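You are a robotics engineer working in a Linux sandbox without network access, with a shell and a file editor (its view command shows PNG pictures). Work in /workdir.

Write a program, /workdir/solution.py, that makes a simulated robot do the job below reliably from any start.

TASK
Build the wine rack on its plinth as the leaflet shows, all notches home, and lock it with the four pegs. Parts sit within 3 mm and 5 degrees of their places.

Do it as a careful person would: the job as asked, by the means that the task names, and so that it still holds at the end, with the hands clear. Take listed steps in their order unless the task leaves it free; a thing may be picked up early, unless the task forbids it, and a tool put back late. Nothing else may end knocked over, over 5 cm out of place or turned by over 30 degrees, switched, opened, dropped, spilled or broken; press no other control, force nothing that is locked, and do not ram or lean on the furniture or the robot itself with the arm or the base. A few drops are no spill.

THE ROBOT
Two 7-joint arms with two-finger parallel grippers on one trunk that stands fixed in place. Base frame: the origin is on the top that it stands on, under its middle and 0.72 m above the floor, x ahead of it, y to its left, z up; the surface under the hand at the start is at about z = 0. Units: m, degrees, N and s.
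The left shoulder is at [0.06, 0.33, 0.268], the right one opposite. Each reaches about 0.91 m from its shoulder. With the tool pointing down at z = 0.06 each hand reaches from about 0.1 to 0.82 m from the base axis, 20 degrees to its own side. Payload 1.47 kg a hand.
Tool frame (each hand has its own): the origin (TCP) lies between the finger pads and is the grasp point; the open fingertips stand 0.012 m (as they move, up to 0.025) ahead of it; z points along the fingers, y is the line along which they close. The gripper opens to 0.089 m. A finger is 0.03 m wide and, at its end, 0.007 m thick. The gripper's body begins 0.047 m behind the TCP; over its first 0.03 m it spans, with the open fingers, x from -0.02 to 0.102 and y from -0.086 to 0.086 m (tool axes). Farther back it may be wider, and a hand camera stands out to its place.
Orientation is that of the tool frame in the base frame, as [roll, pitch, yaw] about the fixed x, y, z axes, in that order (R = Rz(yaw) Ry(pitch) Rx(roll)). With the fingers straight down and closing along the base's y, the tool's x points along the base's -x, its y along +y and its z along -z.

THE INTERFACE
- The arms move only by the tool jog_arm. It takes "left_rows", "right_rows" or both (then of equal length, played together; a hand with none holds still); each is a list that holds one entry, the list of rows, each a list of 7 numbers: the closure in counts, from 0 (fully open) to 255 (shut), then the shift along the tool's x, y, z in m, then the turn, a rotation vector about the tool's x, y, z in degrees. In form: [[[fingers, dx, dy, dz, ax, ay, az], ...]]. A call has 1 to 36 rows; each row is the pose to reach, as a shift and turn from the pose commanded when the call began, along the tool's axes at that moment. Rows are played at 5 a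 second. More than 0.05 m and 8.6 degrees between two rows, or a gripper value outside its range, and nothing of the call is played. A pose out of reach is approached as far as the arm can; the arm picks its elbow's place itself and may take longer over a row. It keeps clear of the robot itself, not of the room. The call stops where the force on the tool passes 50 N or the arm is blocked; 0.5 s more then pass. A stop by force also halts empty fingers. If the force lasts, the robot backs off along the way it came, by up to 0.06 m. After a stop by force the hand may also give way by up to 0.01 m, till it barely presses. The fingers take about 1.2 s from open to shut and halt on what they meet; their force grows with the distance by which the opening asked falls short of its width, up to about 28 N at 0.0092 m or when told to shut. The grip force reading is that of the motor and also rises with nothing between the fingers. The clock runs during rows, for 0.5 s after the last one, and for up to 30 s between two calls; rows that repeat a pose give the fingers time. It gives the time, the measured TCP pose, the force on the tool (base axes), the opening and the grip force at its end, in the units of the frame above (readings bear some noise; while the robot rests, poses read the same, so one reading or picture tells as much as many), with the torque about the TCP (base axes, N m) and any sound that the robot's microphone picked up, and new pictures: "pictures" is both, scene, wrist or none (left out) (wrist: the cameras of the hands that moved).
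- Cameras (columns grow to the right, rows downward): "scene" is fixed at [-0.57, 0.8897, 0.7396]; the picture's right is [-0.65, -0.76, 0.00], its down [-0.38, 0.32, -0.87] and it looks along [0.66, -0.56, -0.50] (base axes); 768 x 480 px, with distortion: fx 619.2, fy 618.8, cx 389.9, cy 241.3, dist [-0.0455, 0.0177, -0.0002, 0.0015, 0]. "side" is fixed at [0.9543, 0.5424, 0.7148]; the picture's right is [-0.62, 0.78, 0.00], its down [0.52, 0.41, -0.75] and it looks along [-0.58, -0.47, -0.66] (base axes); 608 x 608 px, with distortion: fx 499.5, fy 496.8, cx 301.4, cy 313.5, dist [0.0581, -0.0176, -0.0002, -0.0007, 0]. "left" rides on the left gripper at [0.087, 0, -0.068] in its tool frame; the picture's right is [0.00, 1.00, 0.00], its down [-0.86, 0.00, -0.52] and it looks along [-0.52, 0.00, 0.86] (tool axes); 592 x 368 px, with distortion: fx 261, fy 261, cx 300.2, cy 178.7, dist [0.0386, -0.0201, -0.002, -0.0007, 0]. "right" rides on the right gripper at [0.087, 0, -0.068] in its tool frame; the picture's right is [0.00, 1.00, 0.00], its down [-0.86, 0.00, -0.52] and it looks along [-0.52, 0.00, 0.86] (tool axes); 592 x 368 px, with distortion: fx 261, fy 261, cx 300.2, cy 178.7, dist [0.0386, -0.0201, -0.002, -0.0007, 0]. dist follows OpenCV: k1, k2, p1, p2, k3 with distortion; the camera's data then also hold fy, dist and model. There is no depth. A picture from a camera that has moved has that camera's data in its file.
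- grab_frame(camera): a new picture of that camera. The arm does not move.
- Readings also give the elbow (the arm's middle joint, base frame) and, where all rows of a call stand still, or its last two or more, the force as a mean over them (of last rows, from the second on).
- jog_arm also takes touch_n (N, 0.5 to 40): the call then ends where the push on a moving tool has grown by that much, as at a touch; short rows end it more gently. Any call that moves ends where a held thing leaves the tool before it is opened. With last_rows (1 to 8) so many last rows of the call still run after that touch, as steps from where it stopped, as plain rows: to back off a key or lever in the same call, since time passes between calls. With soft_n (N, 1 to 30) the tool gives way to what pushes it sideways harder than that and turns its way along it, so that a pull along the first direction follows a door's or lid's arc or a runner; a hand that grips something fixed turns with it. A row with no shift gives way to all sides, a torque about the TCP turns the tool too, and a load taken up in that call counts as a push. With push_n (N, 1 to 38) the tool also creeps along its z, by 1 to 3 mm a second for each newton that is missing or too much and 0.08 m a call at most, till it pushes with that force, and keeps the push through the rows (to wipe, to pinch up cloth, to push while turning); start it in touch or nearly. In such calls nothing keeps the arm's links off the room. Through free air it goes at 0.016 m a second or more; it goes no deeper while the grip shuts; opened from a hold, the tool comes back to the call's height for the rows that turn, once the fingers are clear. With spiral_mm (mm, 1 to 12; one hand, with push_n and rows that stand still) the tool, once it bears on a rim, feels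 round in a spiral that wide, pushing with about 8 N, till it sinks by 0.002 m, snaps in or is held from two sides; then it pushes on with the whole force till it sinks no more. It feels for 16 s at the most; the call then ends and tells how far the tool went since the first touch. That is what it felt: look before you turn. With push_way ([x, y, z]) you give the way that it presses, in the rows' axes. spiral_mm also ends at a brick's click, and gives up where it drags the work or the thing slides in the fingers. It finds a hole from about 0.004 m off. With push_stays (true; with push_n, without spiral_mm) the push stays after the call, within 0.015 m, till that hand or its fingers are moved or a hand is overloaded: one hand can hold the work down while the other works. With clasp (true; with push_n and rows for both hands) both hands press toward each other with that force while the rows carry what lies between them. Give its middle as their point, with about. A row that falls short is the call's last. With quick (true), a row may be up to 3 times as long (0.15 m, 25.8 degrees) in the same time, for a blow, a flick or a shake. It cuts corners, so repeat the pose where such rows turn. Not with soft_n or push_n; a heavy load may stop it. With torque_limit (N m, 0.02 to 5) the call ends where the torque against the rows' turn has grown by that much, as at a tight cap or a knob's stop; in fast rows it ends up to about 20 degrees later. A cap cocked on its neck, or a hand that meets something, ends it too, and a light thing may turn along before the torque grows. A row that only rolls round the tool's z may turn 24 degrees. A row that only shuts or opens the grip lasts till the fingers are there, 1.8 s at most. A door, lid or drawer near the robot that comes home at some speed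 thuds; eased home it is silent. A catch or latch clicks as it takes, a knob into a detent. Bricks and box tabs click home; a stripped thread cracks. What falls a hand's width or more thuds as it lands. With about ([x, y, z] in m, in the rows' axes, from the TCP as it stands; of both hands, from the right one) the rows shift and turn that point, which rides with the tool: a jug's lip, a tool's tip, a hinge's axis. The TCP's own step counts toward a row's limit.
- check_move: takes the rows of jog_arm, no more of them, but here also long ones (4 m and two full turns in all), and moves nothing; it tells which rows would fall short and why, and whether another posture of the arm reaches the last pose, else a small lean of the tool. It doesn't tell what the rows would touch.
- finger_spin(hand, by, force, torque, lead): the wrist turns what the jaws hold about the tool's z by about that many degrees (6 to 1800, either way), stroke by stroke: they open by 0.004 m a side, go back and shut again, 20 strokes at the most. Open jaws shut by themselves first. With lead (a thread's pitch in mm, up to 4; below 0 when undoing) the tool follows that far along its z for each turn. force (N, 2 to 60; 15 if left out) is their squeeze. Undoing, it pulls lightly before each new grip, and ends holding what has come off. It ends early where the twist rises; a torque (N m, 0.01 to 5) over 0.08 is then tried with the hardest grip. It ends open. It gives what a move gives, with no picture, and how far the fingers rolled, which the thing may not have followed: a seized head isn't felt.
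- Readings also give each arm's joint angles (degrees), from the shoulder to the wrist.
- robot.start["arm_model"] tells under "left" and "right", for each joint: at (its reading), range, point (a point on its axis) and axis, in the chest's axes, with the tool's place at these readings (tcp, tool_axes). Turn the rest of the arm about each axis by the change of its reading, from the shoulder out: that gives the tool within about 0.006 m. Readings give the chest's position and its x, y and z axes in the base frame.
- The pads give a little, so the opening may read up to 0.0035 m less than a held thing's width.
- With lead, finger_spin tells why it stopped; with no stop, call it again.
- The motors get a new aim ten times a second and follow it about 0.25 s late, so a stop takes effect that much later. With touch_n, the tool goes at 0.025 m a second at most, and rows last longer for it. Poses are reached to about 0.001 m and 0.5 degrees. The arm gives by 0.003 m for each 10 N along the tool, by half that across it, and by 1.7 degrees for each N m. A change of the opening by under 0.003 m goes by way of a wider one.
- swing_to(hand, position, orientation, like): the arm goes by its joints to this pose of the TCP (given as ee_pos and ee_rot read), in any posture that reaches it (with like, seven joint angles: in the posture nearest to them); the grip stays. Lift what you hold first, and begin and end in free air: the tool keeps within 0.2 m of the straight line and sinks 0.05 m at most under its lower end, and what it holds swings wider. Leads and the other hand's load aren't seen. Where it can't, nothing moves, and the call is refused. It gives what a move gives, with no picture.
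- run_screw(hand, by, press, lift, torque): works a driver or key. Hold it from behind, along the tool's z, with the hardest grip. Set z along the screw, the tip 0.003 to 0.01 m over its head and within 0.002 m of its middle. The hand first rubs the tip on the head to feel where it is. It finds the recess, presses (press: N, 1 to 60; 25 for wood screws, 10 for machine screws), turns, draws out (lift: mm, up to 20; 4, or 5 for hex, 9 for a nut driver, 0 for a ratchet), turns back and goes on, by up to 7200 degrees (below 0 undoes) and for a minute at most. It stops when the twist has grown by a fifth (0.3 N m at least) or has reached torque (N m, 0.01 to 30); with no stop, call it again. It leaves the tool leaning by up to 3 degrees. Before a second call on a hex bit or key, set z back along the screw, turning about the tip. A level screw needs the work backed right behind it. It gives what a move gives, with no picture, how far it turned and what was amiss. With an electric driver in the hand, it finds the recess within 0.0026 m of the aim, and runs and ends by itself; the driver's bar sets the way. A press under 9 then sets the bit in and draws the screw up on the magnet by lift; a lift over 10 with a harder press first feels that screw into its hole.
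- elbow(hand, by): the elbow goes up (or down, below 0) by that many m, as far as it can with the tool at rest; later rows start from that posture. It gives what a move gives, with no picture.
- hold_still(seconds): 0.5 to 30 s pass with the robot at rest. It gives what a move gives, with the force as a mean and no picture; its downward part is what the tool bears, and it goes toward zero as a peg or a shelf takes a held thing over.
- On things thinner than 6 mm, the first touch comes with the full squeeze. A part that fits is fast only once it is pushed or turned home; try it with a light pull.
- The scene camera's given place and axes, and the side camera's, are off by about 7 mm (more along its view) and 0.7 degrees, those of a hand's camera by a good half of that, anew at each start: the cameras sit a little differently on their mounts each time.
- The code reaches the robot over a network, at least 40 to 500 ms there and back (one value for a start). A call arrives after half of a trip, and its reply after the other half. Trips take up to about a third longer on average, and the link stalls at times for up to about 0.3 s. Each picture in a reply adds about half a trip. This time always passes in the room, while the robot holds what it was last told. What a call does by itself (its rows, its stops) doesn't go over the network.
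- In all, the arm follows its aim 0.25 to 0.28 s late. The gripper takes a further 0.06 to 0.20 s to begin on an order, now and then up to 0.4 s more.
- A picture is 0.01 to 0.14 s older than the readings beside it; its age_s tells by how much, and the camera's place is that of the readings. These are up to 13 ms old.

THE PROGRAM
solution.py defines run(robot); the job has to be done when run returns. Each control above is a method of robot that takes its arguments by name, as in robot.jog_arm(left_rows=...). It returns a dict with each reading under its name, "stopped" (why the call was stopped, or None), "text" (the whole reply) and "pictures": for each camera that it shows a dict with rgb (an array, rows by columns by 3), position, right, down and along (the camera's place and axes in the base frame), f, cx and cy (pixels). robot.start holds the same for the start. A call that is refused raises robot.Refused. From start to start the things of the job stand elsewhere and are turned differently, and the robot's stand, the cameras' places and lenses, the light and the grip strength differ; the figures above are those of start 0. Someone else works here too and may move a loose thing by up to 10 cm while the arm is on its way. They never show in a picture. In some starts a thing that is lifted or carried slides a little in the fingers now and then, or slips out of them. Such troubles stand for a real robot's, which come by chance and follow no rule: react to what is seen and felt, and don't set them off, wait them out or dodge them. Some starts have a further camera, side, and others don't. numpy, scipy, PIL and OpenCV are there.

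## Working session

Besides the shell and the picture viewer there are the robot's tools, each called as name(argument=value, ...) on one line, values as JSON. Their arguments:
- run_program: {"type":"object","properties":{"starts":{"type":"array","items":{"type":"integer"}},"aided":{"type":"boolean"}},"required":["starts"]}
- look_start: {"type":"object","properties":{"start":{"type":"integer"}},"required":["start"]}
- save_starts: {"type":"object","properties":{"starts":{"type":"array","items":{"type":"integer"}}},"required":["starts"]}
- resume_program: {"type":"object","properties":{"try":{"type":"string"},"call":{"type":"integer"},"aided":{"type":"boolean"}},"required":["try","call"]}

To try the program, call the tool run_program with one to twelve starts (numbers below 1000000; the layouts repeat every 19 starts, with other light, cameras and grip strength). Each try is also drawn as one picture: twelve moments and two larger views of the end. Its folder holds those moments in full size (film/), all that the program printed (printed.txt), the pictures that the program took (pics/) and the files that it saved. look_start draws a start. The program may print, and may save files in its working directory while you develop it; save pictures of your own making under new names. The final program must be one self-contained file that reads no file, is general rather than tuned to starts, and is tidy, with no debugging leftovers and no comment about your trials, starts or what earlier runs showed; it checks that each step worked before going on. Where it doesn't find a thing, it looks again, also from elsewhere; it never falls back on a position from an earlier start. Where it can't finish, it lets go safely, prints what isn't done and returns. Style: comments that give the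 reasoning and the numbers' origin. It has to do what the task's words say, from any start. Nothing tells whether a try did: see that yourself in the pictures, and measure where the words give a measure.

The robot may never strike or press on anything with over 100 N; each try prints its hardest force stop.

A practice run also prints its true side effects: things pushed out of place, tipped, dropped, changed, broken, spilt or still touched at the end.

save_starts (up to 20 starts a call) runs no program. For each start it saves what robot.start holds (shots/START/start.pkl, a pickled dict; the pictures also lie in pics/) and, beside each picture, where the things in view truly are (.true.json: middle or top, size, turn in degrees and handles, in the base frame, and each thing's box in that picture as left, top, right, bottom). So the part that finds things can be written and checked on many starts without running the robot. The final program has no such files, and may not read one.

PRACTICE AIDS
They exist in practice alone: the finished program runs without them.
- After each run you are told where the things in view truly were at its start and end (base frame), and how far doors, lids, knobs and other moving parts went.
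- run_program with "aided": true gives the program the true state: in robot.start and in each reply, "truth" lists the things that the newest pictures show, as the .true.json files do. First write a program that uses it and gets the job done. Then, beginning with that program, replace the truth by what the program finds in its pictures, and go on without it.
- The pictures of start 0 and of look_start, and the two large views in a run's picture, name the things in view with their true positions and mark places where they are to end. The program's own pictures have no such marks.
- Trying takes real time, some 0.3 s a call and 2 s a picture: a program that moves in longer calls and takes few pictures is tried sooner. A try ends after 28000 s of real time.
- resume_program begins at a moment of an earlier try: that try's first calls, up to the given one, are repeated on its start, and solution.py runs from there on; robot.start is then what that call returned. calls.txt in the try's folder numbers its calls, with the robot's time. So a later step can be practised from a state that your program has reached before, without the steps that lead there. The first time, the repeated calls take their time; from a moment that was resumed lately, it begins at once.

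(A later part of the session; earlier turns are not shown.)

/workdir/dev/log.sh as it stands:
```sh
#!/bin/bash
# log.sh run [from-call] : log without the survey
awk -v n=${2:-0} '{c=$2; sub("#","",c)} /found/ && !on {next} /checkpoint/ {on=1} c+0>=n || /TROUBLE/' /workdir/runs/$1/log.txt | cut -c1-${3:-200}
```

```bash
cd /workdir && dev/log.sh 020_start0 0 190; echo; dev/log.sh 020_start1 0 190
```

```text
 146.8 #77 take right side panel at (0.469, -0.443, 0.058) 0.909 (0.0 0.0 98.1 | 180.00 0.00 0.00) 0.030 (468.5 -443.8 5.3 | -0.52 0.10 -0.08)
 157.7 #81   measure side panel 0.751 73 0.539 (-0.1 0.2 -0.2 | 0.06 0.02 0.06)
 159.4 #83   measure side panel 0.751 143 0.549 (-0.3 0.0 -0.3 | 0.04 0.12 0.01)
 163.8 #85   down None (-0.1 0.3 0.1 | -0.08 0.13 0.10) [0.  0.4 0.8]
 165.7 #86   shut 0.014 27.800 (-0.1 0.2 0.0 | 0.02 0.13 0.10) [-0.3 -0.2 -0.3]
 167.2 #87   lift None 0.014 [-0.1  0.4 -1.4] 0.000
 173.0 #88   lift None 0.014 [ 0.2 -0.1 -1.4] -0.040
 182.8 #93 ## DROP right side panel (615.3 -90.0 40.6 | 35.10 -0.09 -120.12)
       TROUBLE the side panel at (0.591, -0.075, 0.090) slipped out of the right hand
 187.3 #95 == checkpoint 0 cpu 21
 222.8 #116 tumbled side panel 40 0.907 0.759 618 0.680 (589.9 -68.0 106.1 | 179.99 0.00 -119.67)
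 222.8 #116 found side panel at (0.590, -0.068, 0.053) 0.759 0.758 618
 222.8 #116   review plinth at (0.379, -0.030, 0.010) 0.690 547 0.662 (-0.5 -0.4 -0.1 | -0.04 0.05 0.01)
 222.8 #116   review side panel at (0.468, -0.391, 0.059) 0.688 110 0.677 (-0.4 -0.7 0.1 | -0.16 0.09 0.08)
 222.8 #116   review side panel at (0.468, -0.339, 0.059) 0.692 182 0.669 (-0.2 -0.1 0.0 | -0.04 0.09 0.08)
 222.8 #116   review side panel at (0.468, -0.287, 0.059) 0.729 369 0.672 (-0.3 0.0 0.1 | 0.04 0.13 0.06)
 222.8 #116   review rail at (0.433, 0.340, 0.028) 0.754 463 0.686 (0.2 -0.2 0.7 | -0.39 0.06 0.00)
 222.8 #116   review rail at (0.391, 0.340, 0.028) 0.736 399 0.707 (-0.3 -0.1 0.4 | -0.05 0.12 -0.06)
 222.8 #116   review rail at (0.349, 0.341, 0.028) 0.733 387 0.685 (-0.6 -0.2 0.4 | -0.09 0.13 -0.11)
 222.8 #116   review rail at (0.307, 0.341, 0.028) 0.725 375 0.683 (-0.6 -0.2 0.3 | -0.07 0.05 -0.08)
 222.8 #116   review rail at (0.265, 0.341, 0.028) 0.714 369 0.656 (-0.7 -0.2 0.5 | -0.02 0.12 -0.07)
 222.8 #116   review rail at (0.179, 0.305, 0.022) 0.674 309 0.664 (-1.0 -0.4 0.2 | -0.02 0.23 -0.08)
 222.8 #116   review runner at (0.055, -0.162, 0.015) 0.773 95 0.641 (0.7 1.1 -0.1 | 0.04 0.01 -0.22)
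 222.8 #116   review runner at (0.331, -0.563, 0.015) 0.750 31 0.641 (-0.2 0.7 0.0 | -0.00 0.01 -0.04)
 222.8 #116   review top bar at (0.342, -0.365, 0.023) 0.633 145 0.560 (-0.2 0.0 0.0 | 0.00 -0.06 -0.05)
 222.8 #116   review top bar at (0.299, -0.365, 0.023) 0.686 206 0.634 (-0.1 -0.0 0.1 | 0.14 -0.07 0.05)
 222.8 #116   review peg at (0.155, -0.040, 0.007) 0.699 64 0.682 (0.7 -0.2 -1.9 | -0.02 -1.97 0.23)
 222.8 #116   review peg at (0.158, 0.075, 0.007) 0.000 0 0.500 (0.0 0.0 0.0 | 0.00 0.00 0.00)
 222.8 #116   review peg at (0.168, -0.198, 0.007) 0.738 95 0.691 (-1.4 -0.0 0.6 | 0.03 0.49 -0.03)
 222.8 #116   review peg at (0.085, 0.178, 0.006) 0.671 73 0.632 (-2.5 -0.1 -0.5 | -0.03 2.57 -0.31)
 222.8 #116   review side panel at (0.590, -0.068, 0.053) 0.758 618 0.679 (-0.0 -0.0 0.0 | -0.00 0.03 -0.00)
 222.8 #116 take right top bar at (0.299, -0.365, 0.023) 1.111 (0.0 0.0 32.1 | 180.00 0.00 0.00) 0.030 (299.3 -365.2 5.7 | 0.48 -0.05 90.08)
 234.0 #120   measure top bar 0.776 61 0.599 (0.2 -0.2 -0.1 | -0.02 0.09 -0.06)
 235.8 #122   measure top bar 0.772 125 0.607 (0.0 0.1 -0.2 | -0.03 0.14 -0.01)
 240.4 #124   down None (0.2 0.1 -0.2 | 0.06 0.09 -0.09) [ 0.5 -0.2 -0.1]
 242.2 #125   shut 0.014 27.700 (0.0 0.2 -0.2 | 0.06 0.09 -0.09) [-0.3  0.  -0.2]
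 243.7 #126   lift None 0.014 [-0.1 -0.4  0.3] 0.010
 246.8 #127   lift None 0.014 [ 0.   0.  -0.7] 0.010
 253.6 #130 ## DROP right top bar (455.9 -529.9 39.6 | -35.00 -0.03 -30.05)
       TROUBLE the top bar at (0.461, -0.521, 0.054) slipped out of the right hand
 257.0 #132 == checkpoint 0 cpu 27
 281.2 #146 tumbled top bar 40 0.812 0.759 403 0.711 (455.6 -536.4 6.7 | 88.80 0.13 -33.32)
 281.2 #146 found top bar at (0.446, -0.551, 0.007) 0.759 0.753 378
 281.2 #146   review plinth at (0.379, -0.030, 0.010) 0.685 85 0.479 (0.7 0.1 0.1 | 0.22 0.03 0.15)
 281.2 #146   review side panel at (0.468, -0.390, 0.059) 0.696 544 0.660 (-0.3 0.8 0.1 | 0.04 -0.05 0.11)
 281.2 #146   review side panel at (0.469, -0.339, 0.059) 0.706 359 0.672 (0.2 0.1 0.0 | -0.01 -0.05 -0.09)
 281.2 #146   review side panel at (0.468, -0.287, 0.059) 0.715 244 0.680 (-0.1 0.7 0.2 | 0.39 0.06 0.16)
 281.2 #146   review rail at (0.433, 0.340, 0.028) 0.000 0 0.500 (0.0 0.0 0.0 | 0.00 0.00 0.00)
 281.2 #146   review rail at (0.391, 0.340, 0.028) 0.000 0 0.500 (0.0 0.0 0.0 | 0.00 0.00 0.00)
 281.2 #146   review rail at (0.349, 0.341, 0.028) 0.000 0 0.500 (0.0 0.0 0.0 | 0.00 0.00 0.00)
 281.2 #146   review rail at (0.308, 0.339, 0.028) 0.534 10 0.318 (1.2 1.2 0.0 | 0.00 0.03 -0.05)
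 281.2 #146   review rail at (0.266, 0.342, 0.028) 0.505 14 0.386 (-1.1 0.7 0.0 | 0.00 -0.00 -0.20)
 281.2 #146   review rail at (0.179, 0.305, 0.022) 0.000 0 0.500 (0.0 0.0 0.0 | 0.00 0.00 0.00)
 281.2 #146   review runner at (0.057, -0.162, 0.015) 0.647 97 0.583 (-0.3 -1.7 -0.0 | 0.01 0.17 0.55)
 281.2 #146   review runner at (0.331, -0.564, 0.015) 0.750 390 0.630 (0.2 0.3 -0.2 | 0.17 0.02 -0.04)
 281.2 #146   review top bar at (0.342, -0.364, 0.023) 0.720 306 0.637 (0.8 -0.2 -0.0 | 0.14 -0.03 -0.01)
 281.2 #146   review peg at (0.155, -0.040, 0.007) 0.000 0 0.500 (0.0 0.0 0.0 | 0.00 0.00 0.00)
 281.2 #146   review peg at (0.158, 0.075, 0.007) 0.000 0 0.500 (0.0 0.0 0.0 | 0.00 0.00 0.00)
 281.2 #146   review peg at (0.169, -0.197, 0.007) 0.744 81 0.619 (1.7 0.1 0.6 | -0.13 -0.54 0.04)
 281.2 #146   review peg at (0.085, 0.178, 0.006) 0.000 0 0.500 (0.0 0.0 0.0 | 0.00 0.00 0.00)
 281.2 #146   review side panel at (0.590, -0.067, 0.053) 0.714 72 0.704 (-0.8 -0.1 -0.0 | 0.04 0.07 0.10)
 281.2 #146   review top bar at (0.446, -0.551, 0.007) 0.751 378 0.707 (0.0 -0.0 0.0 | 0.03 0.02 -0.01)
 281.2 #146 == checkpoint 0 cpu 31
 281.2 #146 take right top bar at (0.446, -0.551, 0.007) 24.780 (-44.0 20.5 17.0 | 90.00 0.00 0.00) 0.050 (455.6 -536.5 6.7 | 89.05 0.12 -33.30)
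 292.9 #150   measure top bar 0.805 49 0.766 (-0.2 -0.2 0.6 | 0.06 0.05 0.05)
 294.6 #152   measure top bar 0.797 99 0.787 (-0.2 -0.3 -0.1 | 0.10 0.01 0.05)
 299.0 #154   down None (0.2 -0.3 1.1 | 0.08 -0.18 0.06) [0.8 0.1 0.6]
 300.8 #155   shut 0.034 27.600 (0.5 -0.2 0.7 | 0.08 -0.18 -0.24) [-0.1 -0.1  0.6]
 302.3 #156   lift None 0.034 [ 0.   0.  -0.2] -0.010
 305.2 #157   lift None 0.034 [-0.4 -0.4 -0.7] 0.010
 305.2 #157 == checkpoint 0 cpu 34
 305.2 #157 hand over right [ 25.1088  17.63     0.     125.0865  73.6577  41.749  145.1131] [ 27.7414 -12.4339   0.     151.7127  82.514   31.3195 -38.1659] (21.2 -0.0 34.6 | 180.00 -12.00 
 320.4 #166   measure top bar 0.793 50 0.708 (1.4 -0.3 0.4 | -0.86 0.53 -0.06)
 322.9 #168   measure top bar 0.796 82 0.737 (-0.5 -0.5 0.2 | -1.12 0.42 -0.04)
 327.4 #170   down None (-0.2 0.7 -0.1 | -0.07 -0.25 -0.02) [-0.6 -0.2 -0.4]
 329.2 #171   shut 0.015 28.800 (-0.1 0.6 -0.3 | -0.63 -0.19 -0.23) [-1.1 -0.3  0.2]
 330.6 #172   given [-0.5  0.   0. ] [ 0.3 -0.8  1.2] [ 0.04 -0.02 -0.02]
 332.7 #173 == checkpoint 0 cpu 36
 332.7 #173 set down left top bar (295.2 549.8 2.0 | 0.00 0.00 0.00)
 352.8 #182   down (0.4 0.0 -1.3 | -0.20 0.38 0.04) [ 0.6 -0.8  0. ] [0.02 0.04 0.  ] stopped in row 6 (left hand): the force on the tool changed by as much as was asked; the commanded pose 
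 356.0 #185   measure top bar 0.778 57 0.656 (0.0 -0.1 -0.1 | -0.01 -0.01 0.10)
 356.0 #185 == checkpoint 0 cpu 38

 115.5 #68 take left rail at (0.466, -0.239, 0.027) 1.579 (0.0 0.0 30.1 | 180.00 0.00 0.00) 0.030 (465.9 -239.0 5.3 | -0.54 -0.13 90.04)
 134.2 #76   measure rail 0.781 102 0.579 (-0.8 -0.1 0.2 | 0.26 0.12 -0.02)
 135.5 #78   measure rail 0.792 189 0.615 (0.3 0.2 0.3 | 0.25 -0.19 -0.01)
 139.3 #80   down None (0.7 0.4 -0.0 | 0.13 0.21 -0.50) [-0.1  0.8  0.2]
 140.9 #81   shut 0.014 28.000 (0.7 0.4 0.2 | 0.13 0.21 -0.40) [-0.6 -0.7  0.1]
 142.2 #82   lift None 0.014 [-0.3  0.3 -1.4] 0.030
 145.6 #83   lift None 0.014 [ 0.3 -0.2 -1. ] -0.040
 155.8 #88 ## DROP left rail (403.6 709.8 40.0 | 35.30 -0.33 -0.18)
       TROUBLE the rail at (0.404, 0.698, 0.058) slipped out of the left hand
 159.5 #90 == checkpoint 0 cpu 23
 185.9 #108 tumbled rail 40 0.878 0.685 562 0.646 (399.8 735.9 6.3 | -88.87 0.10 -3.50)
 185.9 #108 found rail at (0.401, 0.758, 0.007) 0.685 0.686 540
 185.9 #108   review plinth at (0.414, 0.193, 0.010) 0.692 67 0.638 (0.4 0.2 -0.1 | 0.11 -0.20 -0.18)
 185.9 #108   review side panel at (0.431, 0.387, 0.058) 0.680 150 0.666 (0.2 0.9 -0.7 | 0.29 -0.14 -0.20)
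 185.9 #108   review side panel at (0.431, 0.543, 0.059) 0.707 498 0.646 (-0.1 0.4 -0.5 | 0.20 -0.07 -0.04)
 185.9 #108   review side panel at (0.431, 0.439, 0.058) 0.657 209 0.626 (0.1 1.3 -0.7 | 0.50 -0.20 -0.07)
 185.9 #108   review side panel at (0.431, 0.491, 0.059) 0.715 273 0.677 (-0.1 0.7 -0.6 | 0.22 -0.03 0.03)
 185.9 #108   review rail at (0.508, -0.239, 0.027) 0.000 0 0.500 (0.0 0.0 0.0 | 0.00 0.00 0.00)
 185.9 #108   review rail at (0.549, -0.239, 0.027) 0.000 0 0.500 (0.0 0.0 0.0 | 0.00 0.00 0.00)
 185.9 #108   review rail at (0.591, -0.239, 0.027) 0.000 0 0.500 (0.0 0.0 0.0 | 0.00 0.00 0.00)
 185.9 #108   review rail at (0.671, -0.231, 0.027) 0.321 7 0.257 (8.4 4.3 0.0 | 0.01 0.12 2.75)
 185.9 #108   review rail at (0.801, -0.171, 0.021) 0.691 29 0.615 (0.8 -2.6 0.0 | 0.01 0.04 -0.33)
 185.9 #108   review runner at (0.729, 0.399, 0.014) 0.665 154 0.560 (-0.0 -0.2 -0.4 | -0.08 -0.15 0.09)
 185.9 #108   review runner at (0.545, 0.621, 0.014) 0.621 364 0.573 (-0.3 0.3 -0.6 | 0.31 0.08 -0.18)
 185.9 #108   review top bar at (0.600, 0.465, 0.022) 0.691 245 0.642 (-0.8 -0.9 -0.8 | -0.33 0.02 -0.15)
 185.9 #108   review top bar at (0.825, 0.239, 0.016) 0.508 115 0.492 (0.7 -0.2 -0.1 | -0.03 0.10 0.19)
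 185.9 #108   review peg at (0.393, -0.009, 0.008) 0.000 0 0.500 (0.0 0.0 0.0 | 0.00 0.00 0.00)
 185.9 #108   review peg at (0.525, -0.009, 0.008) 0.000 0 0.500 (0.0 0.0 0.0 | 0.00 0.00 0.00)
 185.9 #108   review peg at (0.791, 0.054, 0.007) 0.754 35 0.634 (-1.2 0.3 2.7 | -0.05 -4.59 0.55)
 185.9 #108   review peg at (0.570, 0.483, 0.014) 0.650 103 0.533 (-0.0 0.7 -1.1 | 0.05 0.37 -0.05)
 185.9 #108   review rail at (0.401, 0.758, 0.007) 0.685 545 0.642 (0.0 -0.0 -0.0 | -0.03 -0.02 0.01)
 185.9 #108 == checkpoint 0 cpu 28
 185.9 #108 take left rail at (0.401, 0.758, 0.007) 33.595 (163.6 -23.8 -10.6 | 0.00 80.00 90.00) 0.022 (399.8 735.8 6.4 | -89.12 0.12 -3.48)
 198.2 #112   measure rail 0.769 104 0.747 (0.5 0.2 0.6 | -0.19 -0.27 0.23)
 199.5 #114   measure rail 0.737 208 0.697 (0.0 -0.2 -0.2 | -0.10 -0.20 0.13)
 203.2 #116   down None (0.4 -0.3 -0.9 | -0.25 0.20 -0.19) [ 0.8  0.8 -0.2]
 204.7 #117   shut 0.017 28.400 (0.4 -0.3 -1.0 | -0.25 0.20 -0.19) [-0.5 -0.6  0.3]
 206.0 #118   lift None 0.017 [ 0.2 -0.6 -1.2] 0.009
 208.2 #119   lift None 0.017 [-1.  -0.2 -0.5] -0.001
 208.2 #119 == checkpoint 0 cpu 30
 208.2 #119 hand over left [ 34.3804  22.4322   0.     122.9487  94.4325  42.5646  43.8788] [ -0.7111  25.3988  -0.     101.0441  50.927   65.608  152.0347] (0.0 0.0 30.1 | 180.00 0.00 0.00)
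 222.0 #126   measure rail 0.576 121 0.443 (-2.3 9.2 -8.7 | -5.88 1.42 -4.25)
 224.2 #128   measure rail 0.632 129 0.463 (2.2 -0.4 4.6 | 1.20 -1.27 -0.25)
 228.7 #130   down None (-0.2 1.7 0.1 | -0.10 0.08 -0.05) [-0.9 -0.6 -0.4]
 230.3 #131   shut 0.014 27.500 (-0.4 0.7 -0.0 | -0.09 0.03 -0.40) [-0.4 -0.6  0. ]
 231.6 #132   given [-0.6 -0.3 -0.6] [-0.4 -0.4 -0.4] [-0.02  0.02 -0.01]
 233.5 #133 == checkpoint 0 cpu 33
 233.5 #133 set down right rail (604.3 -449.3 2.0 | 0.00 0.00 0.00)
 246.3 #139   down (-0.2 0.4 -2.0 | 0.10 0.03 0.00) [ 0.6 -0.8 -1.3] [ 0.   -0.01 -0.02] None
 249.2 #142   measure rail 0.762 98 0.559 (0.2 0.2 -0.0 | -0.03 -0.20 -0.13)
 249.2 #142 take left side panel at (0.431, 0.387, 0.058) 0.909 (0.0 0.0 98.1 | 180.00 0.00 180.00) 0.030 (430.5 387.2 5.5 | -0.13 -0.11 179.86)
 254.4 #146   measure side panel 0.752 74 0.585 (0.3 -0.1 0.1 | -0.02 -0.24 0.13)
 255.7 #148   measure side panel 0.746 146 0.590 (0.0 0.0 -0.1 | -0.06 -0.05 0.02)
 259.5 #150   down None (0.3 -0.6 -0.1 | 0.18 -0.11 -0.29) [-0.2 -0.2 -0.1]
 261.2 #151   shut 0.014 28.000 (0.2 -0.5 -0.2 | 0.08 -0.11 -0.29) [ 0.3 -0.4  0.6]
 262.4 #152   lift None 0.014 [-0.5 -0.3 -0.8] -0.010
 268.1 #153   lift None 0.014 [ 0.3  0.  -0.7] 0.010
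 274.9 #156 ## DROP left side panel (244.1 630.3 39.7 | 34.70 0.09 90.16)
       TROUBLE the side panel at (0.273, 0.630, 0.082) slipped out of the left hand
 278.2 #158 == checkpoint 0 cpu 36
 303.0 #174 tumbled side panel 40 0.774 0.487 103 0.481 (815.0 491.0 92.8 | 61.52 6.07 -31.34)
 303.0 #174   review plinth at (0.415, 0.193, 0.010) 0.697 121 0.664 (-0.7 0.1 -0.0 | 0.14 -0.09 -0.14)
 303.0 #174   review side panel at (0.431, 0.543, 0.058) 0.632 501 0.573 (-0.3 0.2 -0.4 | 0.05 0.18 0.05)
 303.0 #174   review side panel at (0.431, 0.439, 0.058) 0.650 292 0.515 (-0.3 0.2 -0.5 | 0.18 0.10 0.05)
 303.0 #174   review side panel at (0.431, 0.491, 0.058) 0.655 454 0.579 (-0.4 -0.5 -0.3 | -0.22 0.12 0.07)
 303.0 #174   review rail at (0.508, -0.239, 0.027) 0.000 0 0.500 (0.0 0.0 0.0 | 0.00 0.00 0.00)
 303.0 #174   review rail at (0.549, -0.238, 0.027) 0.453 48 0.436 (0.6 0.4 -0.0 | 0.00 0.08 0.12)
 303.0 #174   review rail at (0.592, -0.240, 0.027) 0.619 67 0.575 (-1.0 -0.4 -0.0 | -0.04 0.21 0.19)
 303.0 #174   review rail at (0.675, -0.240, 0.027) 0.673 86 0.647 (-0.9 0.3 -0.0 | -0.05 0.17 -0.04)
 303.0 #174   review rail at (0.803, -0.170, 0.021) 0.638 135 0.590 (-0.4 -0.9 -0.0 | 0.09 0.03 0.67)
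 303.0 #174   review runner at (0.729, 0.400, 0.014) 0.667 102 0.588 (1.1 0.3 -0.0 | -0.04 0.05 -0.53)
 303.0 #174   review runner at (0.545, 0.621, 0.014) 0.719 174 0.619 (-0.7 -0.1 -0.3 | 0.12 0.20 0.07)
 303.0 #174   review top bar at (0.600, 0.465, 0.022) 0.648 124 0.550 (0.2 -0.3 -0.2 | -0.22 0.06 -0.02)
 303.0 #174   review top bar at (0.825, 0.241, 0.016) 0.574 96 0.560 (-1.5 -1.0 -0.0 | -0.10 -0.14 -1.06)
 303.0 #174   review peg at (0.393, -0.009, 0.008) 0.000 0 0.500 (0.0 0.0 0.0 | 0.00 0.00 0.00)
 303.0 #174   review peg at (0.522, -0.011, 0.008) 0.572 16 0.481 (3.6 -0.1 -1.1 | -0.00 0.32 -0.02)
 303.0 #174   review peg at (0.793, 0.052, 0.007) 0.635 43 0.622 (-0.6 0.1 0.7 | -0.06 -4.21 0.51)
 303.0 #174   review peg at (0.569, 0.483, 0.014) 0.727 80 0.514 (0.8 0.2 -0.3 | 0.00 2.24 -0.32)
 303.0 #174   review rail at (0.604, -0.449, 0.022) 0.000 0 0.500 (0.0 0.0 0.0 | 0.00 0.00 0.00)
 303.0 #174 tumbled side panel 40 0.703 0.561 54 0.473 (842.5 385.6 146.5 | 121.72 -10.15 148.93)
 303.0 #174 found side panel at (0.860, 0.429, 0.119) 0.561 0.589 54
 303.0 #174   review plinth at (0.415, 0.192, 0.010) 0.698 121 0.666 (-0.7 0.1 0.0 | 0.05 -0.09 -0.03)
 303.0 #174   review side panel at (0.431, 0.543, 0.058) 0.629 501 0.574 (-0.0 -0.0 -0.1 | -0.01 -0.02 -0.02)
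 303.0 #174   review side panel at (0.431, 0.439, 0.058) 0.649 293 0.510 (-0.1 0.1 -0.1 | 0.04 0.02 -0.02)
 303.0 #174   review side panel at (0.431, 0.491, 0.058) 0.657 454 0.582 (-0.0 -0.1 -0.1 | -0.05 0.02 0.00)
 303.0 #174   review rail at (0.508, -0.239, 0.027) 0.000 0 0.500 (0.0 0.0 0.0 | 0.00 0.00 0.00)
 303.0 #174   review rail at (0.549, -0.238, 0.027) 0.453 48 0.436 (0.6 0.4 -0.0 | 0.00 0.08 0.12)
 303.0 #174   review rail at (0.592, -0.241, 0.027) 0.618 67 0.562 (-1.4 -0.4 -0.0 | -0.02 0.18 -0.27)
 303.0 #174   review rail at (0.676, -0.241, 0.027) 0.673 86 0.647 (-1.0 -0.3 -0.0 | -0.05 0.15 -0.22)
 303.0 #174   review rail at (0.803, -0.170, 0.021) 0.645 135 0.596 (-0.0 0.1 -0.0 | 0.09 0.03 0.01)
 303.0 #174   review runner at (0.729, 0.400, 0.014) 0.672 102 0.596 (-0.0 -0.2 -0.1 | -0.04 0.04 -0.09)
 303.0 #174   review runner at (0.546, 0.621, 0.014) 0.732 174 0.640 (-0.1 0.0 -0.1 | 0.10 0.05 0.02)
 303.0 #174   review top bar at (0.600, 0.465, 0.022) 0.649 127 0.567 (-0.1 -0.2 -0.2 | -0.16 0.02 -0.03)
 303.0 #174   review top bar at (0.825, 0.241, 0.016) 0.585 96 0.573 (0.1 0.1 -0.1 | -0.10 -0.11 -0.42)
 303.0 #174   review peg at (0.393, -0.009, 0.008) 0.000 0 0.500 (0.0 0.0 0.0 | 0.00 0.00 0.00)
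 303.0 #174   review peg at (0.522, -0.011, 0.008) 0.572 16 0.481 (3.6 -0.1 -1.1 | -0.00 0.32 -0.02)
 303.0 #174   review peg at (0.793, 0.052, 0.007) 0.635 43 0.622 (-0.6 0.1 0.7 | -0.06 -4.21 0.51)
 303.0 #174   review peg at (0.569, 0.483, 0.014) 0.734 78 0.518 (-0.1 0.2 0.1 | 0.02 0.23 -0.03)
 303.0 #174   review rail at (0.604, -0.449, 0.022) 0.000 0 0.500 (0.0 0.0 0.0 | 0.00 0.00 0.00)
 303.0 #174   review side panel at (0.859, 0.429, 0.119) 0.572 54 0.454 (0.8 0.2 -0.0 | 0.07 0.08 0.11)
 328.6 #187   review plinth at (0.414, 0.193, 0.010) 0.677 176 0.654 (1.9 -0.2 0.1 | -0.07 0.25 0.23)
 328.6 #187   review side panel at (0.431, 0.543, 0.058) 0.617 601 0.565 (0.1 0.0 0.1 | 0.02 0.02 -0.00)
 328.6 #187   review side panel at (0.431, 0.439, 0.058) 0.638 340 0.516 (0.1 -0.2 0.1 | -0.07 -0.01 0.05)
 328.6 #187   review side panel at (0.431, 0.491, 0.058) 0.639 518 0.568 (0.0 0.1 0.1 | 0.07 0.05 -0.02)
 328.6 #187   review rail at (0.508, -0.239, 0.027) 0.604 77 0.543 (0.4 -0.4 0.0 | -0.02 0.06 -0.16)
 328.6 #187   review rail at (0.549, -0.240, 0.027) 0.557 183 0.469 (-1.3 0.4 0.0 | 0.03 0.01 -0.00)
 328.6 #187   review rail at (0.591, -0.241, 0.027) 0.618 241 0.591 (0.9 1.2 0.0 | 0.13 -0.18 -0.01)
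 328.6 #187   review rail at (0.675, -0.240, 0.027) 0.655 166 0.622 (0.8 0.4 0.2 | -0.00 -0.09 0.26)
 328.6 #187   review rail at (0.803, -0.172, 0.021) 0.671 357 0.618 (1.5 0.9 -0.1 | 0.01 -0.15 -0.82)
 328.6 #187   review runner at (0.729, 0.399, 0.014) 0.684 467 0.605 (-1.1 0.3 0.3 | 0.84 -0.14 0.71)
 328.6 #187   review runner at (0.545, 0.621, 0.014) 0.682 278 0.596 (0.5 0.1 0.6 | -0.06 -0.01 -0.06)
 328.6 #187   review top bar at (0.599, 0.466, 0.023) 0.671 450 0.584 (0.4 1.1 1.0 | 0.44 -0.13 0.22)
 328.6 #187   review top bar at (0.826, 0.239, 0.016) 0.684 384 0.632 (1.1 1.4 -0.4 | -0.09 0.44 1.48)
 328.6 #187   review peg at (0.393, -0.009, 0.008) 0.000 0 0.500 (0.0 0.0 0.0 | 0.00 0.00 0.00)
 328.6 #187   review peg at (0.522, -0.011, 0.008) 0.572 16 0.481 (3.6 -0.1 -1.1 | -0.00 0.32 -0.02)
 328.6 #187   review peg at (0.792, 0.052, 0.007) 0.656 138 0.643 (0.3 0.0 0.3 | -0.22 3.56 -0.43)
 328.6 #187   review peg at (0.570, 0.482, 0.014) 0.692 150 0.564 (-0.3 0.3 0.7 | -0.22 -1.26 0.18)
 328.6 #187   review rail at (0.605, -0.445, 0.022) 0.613 116 0.588 (0.2 4.3 -0.1 | -0.16 0.01 0.42)
 328.6 #187   review side panel at (0.860, 0.429, 0.119) 0.097 576 0.057 (-0.4 -0.1 0.1 | -0.10 0.55 -0.27)
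 328.6 #187 tumbled side panel 40 0.850 0.598 492 0.560 (190.5 619.2 7.0 | 90.59 -0.01 94.67)
 328.6 #187 found side panel at (0.243, 0.623, 0.006) 0.598 0.590 523
 328.6 #187   review plinth at (0.414, 0.193, 0.010) 0.681 176 0.662 (-0.0 0.1 -0.0 | 0.00 0.02 0.02)
 328.6 #187   review side panel at (0.431, 0.543, 0.058) 0.618 601 0.565 (-0.0 0.0 0.0 | 0.01 0.04 -0.00)
 328.6 #187   review side panel at (0.431, 0.439, 0.058) 0.633 340 0.508 (-0.0 -0.0 -0.0 | -0.01 0.01 0.02)
 328.6 #187   review side panel at (0.431, 0.491, 0.058) 0.637 518 0.563 (0.0 -0.0 -0.0 | -0.02 -0.01 0.00)
 328.6 #187   review rail at (0.508, -0.238, 0.027) 0.597 76 0.539 (0.1 0.0 0.0 | -0.01 0.04 0.09)
 328.6 #187   review rail at (0.549, -0.240, 0.027) 0.553 180 0.449 (0.3 -0.2 -0.1 | -0.03 0.05 -0.04)
 328.6 #187   review rail at (0.591, -0.240, 0.027) 0.617 240 0.585 (0.1 0.0 -0.0 | 0.11 -0.04 0.00)
 328.6 #187   review rail at (0.675, -0.240, 0.027) 0.660 164 0.617 (0.0 0.0 0.1 | -0.01 0.00 0.01)
 328.6 #187   review rail at (0.803, -0.172, 0.020) 0.671 357 0.621 (0.1 0.1 -0.1 | 0.03 0.01 0.02)
 328.6 #187   review runner at (0.729, 0.399, 0.014) 0.688 484 0.601 (-0.0 0.2 0.0 | 0.56 -0.02 -0.01)
 328.6 #187   review runner at (0.545, 0.621, 0.014) 0.676 280 0.590 (0.0 0.0 0.1 | -0.04 0.01 0.00)
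 328.6 #187   review top bar at (0.599, 0.466, 0.023) 0.683 447 0.598 (0.0 0.1 0.1 | 0.28 -0.02 0.01)
 328.6 #187   review top bar at (0.826, 0.239, 0.016) 0.696 444 0.651 (0.1 -0.0 -0.0 | 0.01 0.20 0.07)
 328.6 #187   review peg at (0.393, -0.009, 0.008) 0.000 0 0.500 (0.0 0.0 0.0 | 0.00 0.00 0.00)
 328.6 #187   review peg at (0.522, -0.011, 0.008) 0.572 16 0.481 (3.6 -0.1 -1.1 | -0.00 0.32 -0.02)
 328.6 #187   review peg at (0.792, 0.052, 0.007) 0.662 138 0.651 (0.1 -0.0 0.1 | -0.15 0.08 -0.01)
 328.6 #187   review peg at (0.570, 0.483, 0.014) 0.701 150 0.594 (-0.0 0.1 -0.1 | -0.24 -0.05 0.00)
 328.6 #187   review rail at (0.605, -0.445, 0.022) 0.625 125 0.590 (-0.0 0.1 -0.0 | -0.15 -0.02 0.03)
 328.6 #187   review side panel at (0.243, 0.623, 0.006) 0.594 523 0.553 (0.0 -0.0 0.0 | 0.01 -0.01 0.01)
 328.6 #187 == checkpoint 0 cpu 54
 328.6 #187 take left side panel at (0.243, 0.623, 0.006) 33.595 (81.2 -23.8 -10.6 | 0.00 80.00 90.00) 0.023 (296.2 627.8 5.9 | -89.38 -0.01 94.69)
 346.1 #190   measure side panel 0.740 122 0.704 (-0.3 -0.3 -0.1 | -0.20 0.01 0.10)
 347.6 #192   measure side panel 0.716 245 0.683 (-0.0 -0.4 0.0 | -0.07 0.08 -0.07)
 351.6 #194   down None (-0.5 0.6 0.4 | -0.09 0.04 -0.00) [ 0.5  0.1 -0.4]
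 354.0 #195   shut 0.018 27.800 (-1.1 0.7 -0.0 | -0.00 -0.46 -0.10) [ 0.4 -0.9  1.2]
 355.3 #196   lift None 0.018 [ 0.2  0.4 -1.8] 0.050
 358.9 #197   lift None 0.018 [-0.9  0.3 -0.8] 0.010
 358.9 #197 == checkpoint 0 cpu 59
 358.9 #197 hand over left [ 34.572    9.4371   0.     133.3143  92.4413  42.7567  47.2312] [ -4.8904  -2.9551  -0.     122.7686  47.5931  72.587  154.9584] (0.0 0.0 98.1 | 180.00 0.00 0.00)
 376.9 #206   measure side panel 0.513 91 0.365 (-0.6 1.5 -3.5 | -20.79 0.24 -3.41)
 379.5 #208   measure side panel 0.682 141 0.623 (0.5 -0.8 0.9 | -7.19 -0.31 -0.00)
 383.4 #210   down None (0.5 0.5 -0.9 | 0.10 0.09 0.13) [ 0.2 -0.8 -0.6]
 385.0 #211   shut 0.014 28.100 (0.5 0.4 -0.8 | 0.10 0.09 0.13) [-0.2 -0.6  0.1]
 386.5 #212   given [-0.4  0.2  0.4] [-0.2  0.1  0. ] [-0.02 -0.05  0.01]
 388.3 #213 == checkpoint 0 cpu 63
 388.3 #213 set down right side panel (683.9 -9.2 2.0 | 0.00 0.00 0.00)
 393.7 #216   refused [  9.8059  10.       0.      60.      37.4298 110.      77.059 ] [27.2119 57.5692  0.     40.8335 -0.0404 81.5196 27.2179]
 401.4 #220   down (-0.1 0.0 -2.6 | -0.10 -0.01 0.10) [-1.   0.7 -1.4] [ 0.03  0.   -0.02] None
 404.5 #223   measure side panel 0.731 69 0.615 (-0.0 0.7 -0.4 | 0.02 -0.06 0.08)
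 404.5 #223 == checkpoint 0 cpu 66
```

```bash
cd /workdir && dev/log.sh 020_start7 0 190 | grep -v "review"; echo;  dev/log.sh 020_start10 0 190 | grep -v review
```

```text
 115.4 #65 take left side panel at (0.430, 0.543, 0.059) 0.909 (0.0 0.0 98.1 | 180.00 0.00 0.00) 0.030 (430.2 543.0 5.6 | -0.15 -0.18 179.91)
 129.6 #71   measure side panel 0.776 74 0.597 (-1.0 -0.4 -0.3 | 0.01 0.06 0.01)
 131.1 #73   measure side panel 0.759 146 0.595 (-0.4 -0.1 -0.4 | 0.02 0.27 0.02)
 135.0 #75   down None (1.3 0.1 0.2 | 0.32 -0.14 -0.07) [-0.1 -0.6  0.1]
 136.7 #76   shut 0.014 28.000 (0.2 0.3 -0.2 | 0.32 -0.14 0.03) [0.1 0.  0.4]
 138.1 #77   lift None 0.014 [-0.5 -0.6 -1.7] -0.010
 143.8 #78   lift None 0.014 [ 0.  -0.4 -1.1] 0.010
 147.8 #80 ## DROP left side panel (244.2 69.7 39.7 | 35.00 -0.02 90.02)
       TROUBLE the side panel at (0.277, 0.069, 0.087) slipped out of the left hand
 151.2 #82 == checkpoint 0 cpu 19
 181.0 #100 tumbled side panel 40 0.908 0.680 596 0.652 (353.6 82.0 6.4 | -90.03 0.05 86.81)
 181.0 #100 found side panel at (0.301, 0.085, 0.006) 0.680 0.680 596
 181.0 #100 == checkpoint 0 cpu 24
 181.0 #100 take left side panel at (0.301, 0.085, 0.006) 33.595 (-81.2 23.8 116.6 | 180.00 -80.00 -90.00) 0.023 (247.8 87.9 6.3 | 89.94 0.07 86.82)
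 199.6 #105   measure side panel 0.775 119 0.741 (-0.0 -0.1 -0.2 | 0.20 -0.28 0.19)
 201.1 #107   measure side panel 0.749 241 0.715 (0.3 0.0 -0.2 | 0.05 -0.02 0.11)
 205.1 #109   down None (-0.3 -0.0 -0.5 | 0.08 0.08 0.06) [-0.1 -0.1  0.7]
 206.8 #110   shut 0.018 28.100 (-0.2 -0.1 -0.8 | 0.08 0.08 0.06) [-0.3  0.3  0.2]
 208.1 #111   lift None 0.018 [ 0.8 -0.4 -1.3] 0.040
 210.4 #112   lift None 0.018 [-0.5 -0.3 -1.4] -0.010
 210.4 #112 == checkpoint 0 cpu 30
 210.4 #112 hand over left [  45.4374   25.1012    0.       94.8716   35.4587   73.5228 -119.0317] [-28.9621 -32.9294  -0.     159.1473  55.2108  68.3321  -7.6534] (42.2 0.0 102.0 | 180.00 2
 227.8 #119   measure side panel 0.722 87 0.558 (-4.4 -19.2 -0.2 | -9.30 1.42 -3.27)
 229.5 #121   measure side panel 0.698 169 0.572 (-0.2 -0.2 -0.5 | -0.18 -0.05 0.01)
 233.6 #123   down None (-0.3 1.0 -1.0 | 0.17 0.12 0.00) [-0.4 -0.4  0. ]
 235.3 #124   shut 0.014 27.800 (-0.3 1.0 -1.0 | 0.21 0.10 0.14) [0.1 0.6 0.5]
 236.6 #125   given [ 0.2  0.4 -0.8] [ 0.2  0.2 -0.1] [-0.07  0.02  0.01]
 238.5 #126 == checkpoint 0 cpu 37
 238.5 #126 set down right side panel (324.0 69.8 2.0 | 0.00 0.00 60.00)
 255.6 #132   down (0.2 -0.1 -2.8 | -0.27 0.21 0.12) [ 0.1  0.2 -1.2] [ 0.06 -0.08 -0.05] None
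 258.6 #135   measure side panel 0.747 92 0.486 (0.7 -1.2 -0.2 | 0.07 0.11 0.01)
 258.6 #135 take left runner at (0.730, 0.456, 0.018) 1.500 (0.0 0.0 35.1 | 180.00 0.00 180.00) 0.030 (728.7 456.7 3.1 | -1.20 -3.08 -176.22)
 267.1 #139   measure runner 0.727 75 0.464 (-0.2 1.2 0.2 | 0.01 -0.26 -0.41)
 268.5 #141   measure runner 0.733 147 0.486 (0.2 -0.1 0.1 | 0.10 -0.21 0.04)
 272.4 #143   down None (0.8 0.3 0.2 | 0.01 0.05 -0.27) [-0.4 -0.9 -1. ]
 274.1 #144   shut 0.014 27.500 (0.8 0.3 -0.0 | 0.01 0.05 -0.27) [-0.4 -0.1 -0.6]
 275.4 #145   lift None 0.014 [ 0.2 -0.1  0.6] 0.001
 278.6 #146   lift None 0.014 [-0.2 -0.4 -0.8] -0.001
 286.0 #149 ## DROP left runner (243.8 189.7 39.8 | 35.00 -0.04 90.07)
       TROUBLE the runner at (0.252, 0.190, 0.052) slipped out of the left hand
 289.0 #151 == checkpoint 0 cpu 42
 317.1 #169 tumbled runner 40 0.856 0.772 388 0.726 (255.7 186.9 6.4 | 89.78 -0.01 103.03)
 317.1 #169 found runner at (0.270, 0.190, 0.006) 0.772 0.760 397
 317.1 #169 == checkpoint 0 cpu 46
 317.1 #169 take left runner at (0.270, 0.190, 0.006) 24.780 (-44.0 20.8 15.0 | 90.00 0.00 0.00) 0.046 (255.7 187.0 6.4 | 89.65 0.00 103.03)
 337.5 #176   measure runner 0.829 50 0.763 (-0.6 -0.2 0.3 | 0.06 0.11 0.02)
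 339.0 #178   measure runner 0.811 100 0.741 (-0.5 -0.1 0.1 | 0.02 -0.06 -0.15)
 343.2 #180   down None (-0.7 -0.9 -0.3 | 0.28 -0.07 0.08) [-0.2 -0.6 -0.5]
 344.9 #181   shut 0.030 28.000 (-0.7 -1.0 -0.3 | 0.28 -0.07 0.08) [-0.4 -1.1  0.3]
 346.2 #182   lift None 0.030 [-0.8 -0.6 -1.3] -0.010
 351.9 #183   lift None 0.030 [-0.3  0.  -0.1] 0.010
 351.9 #183 == checkpoint 0 cpu 51
 351.9 #183 hand over left [ 46.1512  20.2873   0.     109.667   58.4954  52.8463 -22.3666] [-23.1498 -11.9466  -0.     137.7752  43.9746  83.5012 159.6478] (10.2 -0.0 39.0 | 180.00 -24.00 1
 371.9 #191   measure runner 0.729 61 0.623 (0.4 0.8 -1.3 | -1.14 -1.22 0.11)
 373.6 #193   measure runner 0.673 123 0.580 (0.0 0.1 -0.2 | 0.56 0.47 0.08)
 377.6 #195   down None (0.4 -0.9 -0.6 | -0.12 -0.08 0.14) [-0.4 -0.2  0. ]
 379.3 #196   shut 0.014 28.100 (0.5 -0.5 -0.9 | -0.09 -0.07 0.00) [0.8 0.8 0.8]
 380.6 #197   given [ 0.4 -0.1 -0.2] [ 0.8  0.3 -0.4] [ 0.01 -0.02 -0.04]
 382.5 #198 == checkpoint 0 cpu 58
 382.5 #198 fit right runner (-148.0 0.0 13.0 | 0.00 0.00 -90.00) [  30.1943   45.3212    0.       73.2108   11.1376   82.9815 -155.5029]
 402.9 #208   watched True [ -3.3  40.1   1.1  93.1  54.8  87.7 142.8]
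 402.9 #210   measure plinth 0.728 63 0.705 (1.1 0.5 0.6 | 0.01 0.10 -0.17)
 402.9 #210   measure runner 0.673 99 0.622 (0.1 -0.2 1.6 | -0.17 0.77 -0.00)
 402.9 #210   measure runner 0.661 133 0.561 (0.5 0.1 0.0 | -0.06 0.02 -0.27)
 402.9 #210   in hand (-7.0 0.0 40.7 | 180.00 23.93 180.00) (-6.8 -0.1 39.1 | 179.89 23.14 -179.70)
 406.9 #213   creep (-0.0 0.3 10.7 | 0.05 0.23 -0.23) [ 0.2  0.1 -0.9] [0.04 0.   0.  ]
 409.2 #214   sink (0.1 -0.1 0.8 | -0.22 0.03 -0.21) [-0.2 -0.7  1.6] [-0.02  0.15 -0.03] True
 412.2 #218   measure plinth 0.619 219 0.524 (0.1 -0.5 0.1 | 0.00 0.02 -0.06)
 412.2 #218   measure runner 0.663 160 0.588 (-0.0 -0.4 0.0 | -0.80 0.23 -0.20)
 412.2 #218 == checkpoint 1 cpu 60

 119.5 #72 == checkpoint 0 cpu 19
 119.5 #72 take right runner at (0.258, -0.465, 0.021) 2.321 (5.2 -0.0 37.6 | 180.00 -12.00 180.00) 0.030 (257.2 -464.9 6.0 | -1.78 -0.06 -90.01)
 136.1 #78   measure runner 0.773 72 0.592 (-1.6 0.1 0.3 | 0.16 -0.41 0.02)
 137.3 #80   measure runner 0.776 144 0.604 (0.1 0.1 0.0 | 0.29 -0.40 -0.02)
 141.0 #82   down None (-0.5 0.9 -0.5 | 0.15 0.17 -0.07) [ 0.6 -0.8 -0.6]
 142.6 #83   shut 0.014 27.600 (-0.5 0.6 -0.4 | -0.33 0.07 -0.17) [-0.5  0.8  0.3]
 143.8 #84   lift None 0.014 [0.5 0.5 0.7] 0.001
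 146.6 #85   lift None 0.014 [ 0.7 -0.8 -0.1] -0.010
 146.6 #85 == checkpoint 0 cpu 22
 146.6 #85 fit right runner (-148.0 -0.0 13.0 | 0.00 0.00 90.00) [ 35.8563   2.8126   0.     138.3483 -12.6676  47.2167 138.5261]
 164.3 #93   watched True [ 86.2  11.7   2.4 128.  -67.2  60.4 -48.1]
 164.3 #95   measure plinth 0.682 84 0.635 (-1.0 0.5 -0.2 | -0.04 -0.09 0.19)
 164.3 #95   measure runner 0.634 100 0.612 (1.3 -0.1 0.1 | -0.12 0.90 0.03)
 164.3 #95   measure runner 0.644 127 0.589 (-0.3 0.2 -0.1 | 0.00 0.22 -0.14)
 164.3 #95   in hand (-2.3 0.0 38.3 | 180.00 12.07 180.00) (-3.3 0.1 38.1 | 179.90 10.95 -179.88)
 168.2 #98   creep (-0.2 0.0 10.8 | 0.25 0.08 0.11) [-1.1 -1.  -0.5] [ 0.03 -0.06 -0.01]
 170.2 #99   sink (-0.1 -0.4 0.7 | 0.25 0.18 0.11) [-0.5 -0.4  1. ] [-0.08 -0.02 -0.04] True
 173.1 #103   measure plinth 0.685 295 0.611 (0.3 -0.0 0.1 | -0.09 -0.03 -0.16)
 173.1 #103   measure runner 0.683 161 0.516 (0.2 -0.1 0.2 | -0.46 0.05 0.19)
 173.1 #103 == checkpoint 1 cpu 24
 173.1 #103 take right runner at (0.171, -0.263, 0.015) 32.737 (81.2 12.5 47.4 | 180.00 30.00 90.00) 0.023 (171.2 -263.4 -0.0 | -0.46 -0.02 -0.57)
 214.6 #111   measure runner 0.675 78 0.633 (0.1 -0.3 -0.2 | -0.19 -0.09 -0.03)
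 215.8 #113   measure runner 0.669 144 0.625 (-0.0 -0.2 -0.1 | -0.22 0.12 -0.09)
 219.5 #115   down None (-0.0 -0.0 -0.6 | -0.05 -0.04 0.10) [-0.5  0.2  0.4]
 220.9 #116   shut 0.018 27.700 (-0.4 -0.3 -0.8 | -0.05 -0.04 0.10) [-0.9 -0.4  0.6]
 222.1 #117   lift None 0.018 [-0.6  0.5 -0.7] -0.130
 224.9 #118   lift None 0.018 [-0.2  0.2 -0.4] -0.049
 224.9 #118 == checkpoint 1 cpu 53
 224.9 #118 fit right runner (148.0 0.0 13.0 | -0.00 0.00 90.00) [  24.0895   33.2452    0.      102.6186  -39.3712   21.4557 -118.4843]
 234.6 #123   watched True [11.  43.4 -1.1 45.2 29.4 88.2 96.7]
 234.6 #125   measure plinth 0.691 74 0.615 (-0.5 0.3 -0.1 | 0.04 -0.01 0.05)
 234.6 #125   measure runner 0.672 49 0.458 (0.2 0.4 -6.8 | 0.59 -0.19 -0.11)
 234.6 #125   measure runner 0.505 107 0.390 (0.2 0.1 1.8 | 0.27 -0.27 -0.03)
 234.6 #125   in hand (13.3 -81.2 48.2 | -149.96 0.00 90.00) (16.2 -80.7 52.3 | -149.10 0.33 90.36)
 238.3 #128   creep (0.9 -0.4 10.2 | 0.11 -0.23 -0.30) [ 0.2 -0.6  0. ] [ 0.07  0.01 -0.04]
 240.7 #129   sink (-0.3 0.2 0.3 | -0.09 0.02 -0.36) [ 0.4 -0.4 -0.5] [ 0.02 -0.01 -0.01] True
 243.6 #133   measure plinth 0.698 227 0.611 (0.5 -0.1 0.2 | -0.03 -0.03 0.01)
 243.6 #133   measure runner 0.722 167 0.620 (0.2 -0.1 -0.0 | -0.08 0.03 -0.11)
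 243.6 #133 take right top bar at (0.300, -0.465, 0.023) 1.111 (0.0 0.0 32.1 | 180.00 0.00 0.00) 0.030 (299.8 -465.2 5.9 | -0.58 0.02 -90.03)
 255.7 #141   measure top bar 0.807 57 0.646 (-0.7 -0.4 -0.3 | 0.02 -0.06 -0.04)
 256.9 #143   measure top bar 0.804 118 0.718 (-0.3 0.0 -0.2 | 0.04 0.12 0.03)
 260.5 #145   down None (-1.8 -0.2 0.0 | 0.03 0.18 -0.03) [-0.8  0.5  0.6]
 262.1 #146   shut 0.014 28.200 (-1.8 -0.2 0.0 | 0.03 0.18 -0.03) [-0.1  0.5  0.6]
 263.4 #147   lift None 0.014 [-0.1 -0.4 -0.4] -0.010
 266.2 #148   lift None 0.014 [-0.6 -0.4 -0.1] -0.010
 270.8 #150 ## DROP right top bar (136.1 9.7 40.4 | -35.00 -0.05 -90.10)
       TROUBLE the top bar at (0.146, 0.010, 0.054) slipped out of the right hand
 273.6 #152 == checkpoint 2 cpu 57
 320.4 #178 tumbled top bar 40 0.888 0.716 323 0.702 (131.3 12.0 6.2 | 90.13 0.12 -91.95)
 320.4 #178 found top bar at (0.114, 0.013, 0.006) 0.716 0.727 321
 320.4 #178 == checkpoint 2 cpu 70
 320.4 #178 take right top bar at (0.114, 0.013, 0.006) 26.030 (-50.3 23.6 17.0 | -90.00 -0.00 -165.00) 0.050 (131.3 12.0 6.2 | 90.07 0.12 -91.94)
 343.0 #184   measure top bar 0.797 85 0.776 (0.2 0.0 0.0 | -0.05 0.13 0.26)
 344.4 #186   measure top bar 0.791 169 0.770 (-0.1 0.1 0.0 | -0.05 -0.01 0.11)
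 348.0 #188   down None (-0.2 -0.1 -0.0 | 0.13 -0.15 -0.50) [ 0.  -1.   0.2]
 349.6 #189   shut 0.034 27.700 (-0.3 -0.1 -0.1 | 0.16 -0.15 -0.40) [ 0.3 -0.2  1. ]
 350.9 #190   lift None 0.034 [-0.1  0.5 -0.2] 0.020
 353.1 #191   lift None 0.034 [-0.1 -0.4 -0.7] -0.000
 353.1 #191 == checkpoint 2 cpu 78
 353.1 #191 hand over right [  69.5362   -9.3362    0.      147.0918  -79.5623   33.8728 -140.1304] [ 13.6105  10.9995   0.     107.6199  21.9404 102.4657 -74.7356] (21.2 -0.0 34.6 | 180.00 
 371.2 #199   measure top bar 0.760 50 0.529 (-0.8 -1.0 0.1 | 0.86 0.47 -2.39)
 372.9 #201   measure top bar 0.788 106 0.632 (0.1 0.5 0.0 | 0.74 0.33 -0.05)
 376.6 #203   down None (-0.1 0.0 0.6 | 0.30 0.29 0.25) [-0.4  0.  -0.2]
 378.4 #204   shut 0.014 27.400 (0.0 -0.2 0.6 | 0.28 -0.12 -0.05) [-0.8  0.8  0.3]
 379.8 #205   given [-0.2  0.3 -0.7] [ 0.4 -0.4  0.5] [-0.04 -0.03  0.01]
 381.7 #206 == checkpoint 2 cpu 84
 381.7 #206 set down left top bar (216.0 9.6 2.0 | 0.00 0.00 0.00)
 396.0 #213   down (0.4 -0.2 5.9 | 0.10 0.22 0.08) [ 0.8 -0.1 -1.4] [ 0.    0.   -0.01] stopped in row 6 (left hand): the force on the tool changed by as much as was asked; the commanded pos
 398.8 #216   measure top bar 0.752 59 0.725 (0.5 -0.2 -0.1 | 0.01 0.09 -0.03)
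 398.8 #216 take left rail at (0.435, 0.240, 0.027) 1.579 (0.0 0.0 30.1 | 180.00 0.00 0.00) 0.030 (434.6 239.8 5.3 | -0.05 -0.02 -89.94)
 402.9 #219   measure rail 0.818 102 0.697 (-0.3 -0.8 0.0 | 0.01 -0.03 -0.09)
 404.9 #221   measure rail 0.806 184 0.654 (-0.2 -0.1 0.1 | -0.02 0.02 -0.01)
 408.6 #223   down None (0.2 0.3 -0.6 | 0.06 0.07 -0.04) [ 0.8  0.2 -0.2]
 410.2 #224   shut 0.014 27.900 (0.2 0.1 -0.7 | -0.34 -0.03 -0.04) [-0.9  0.3  1. ]
 411.4 #225   lift None 0.014 [ 0.2  0.3 -0.8] 0.010
 414.6 #226   lift None 0.014 [-0.2 -0.3 -1. ] -0.010
```

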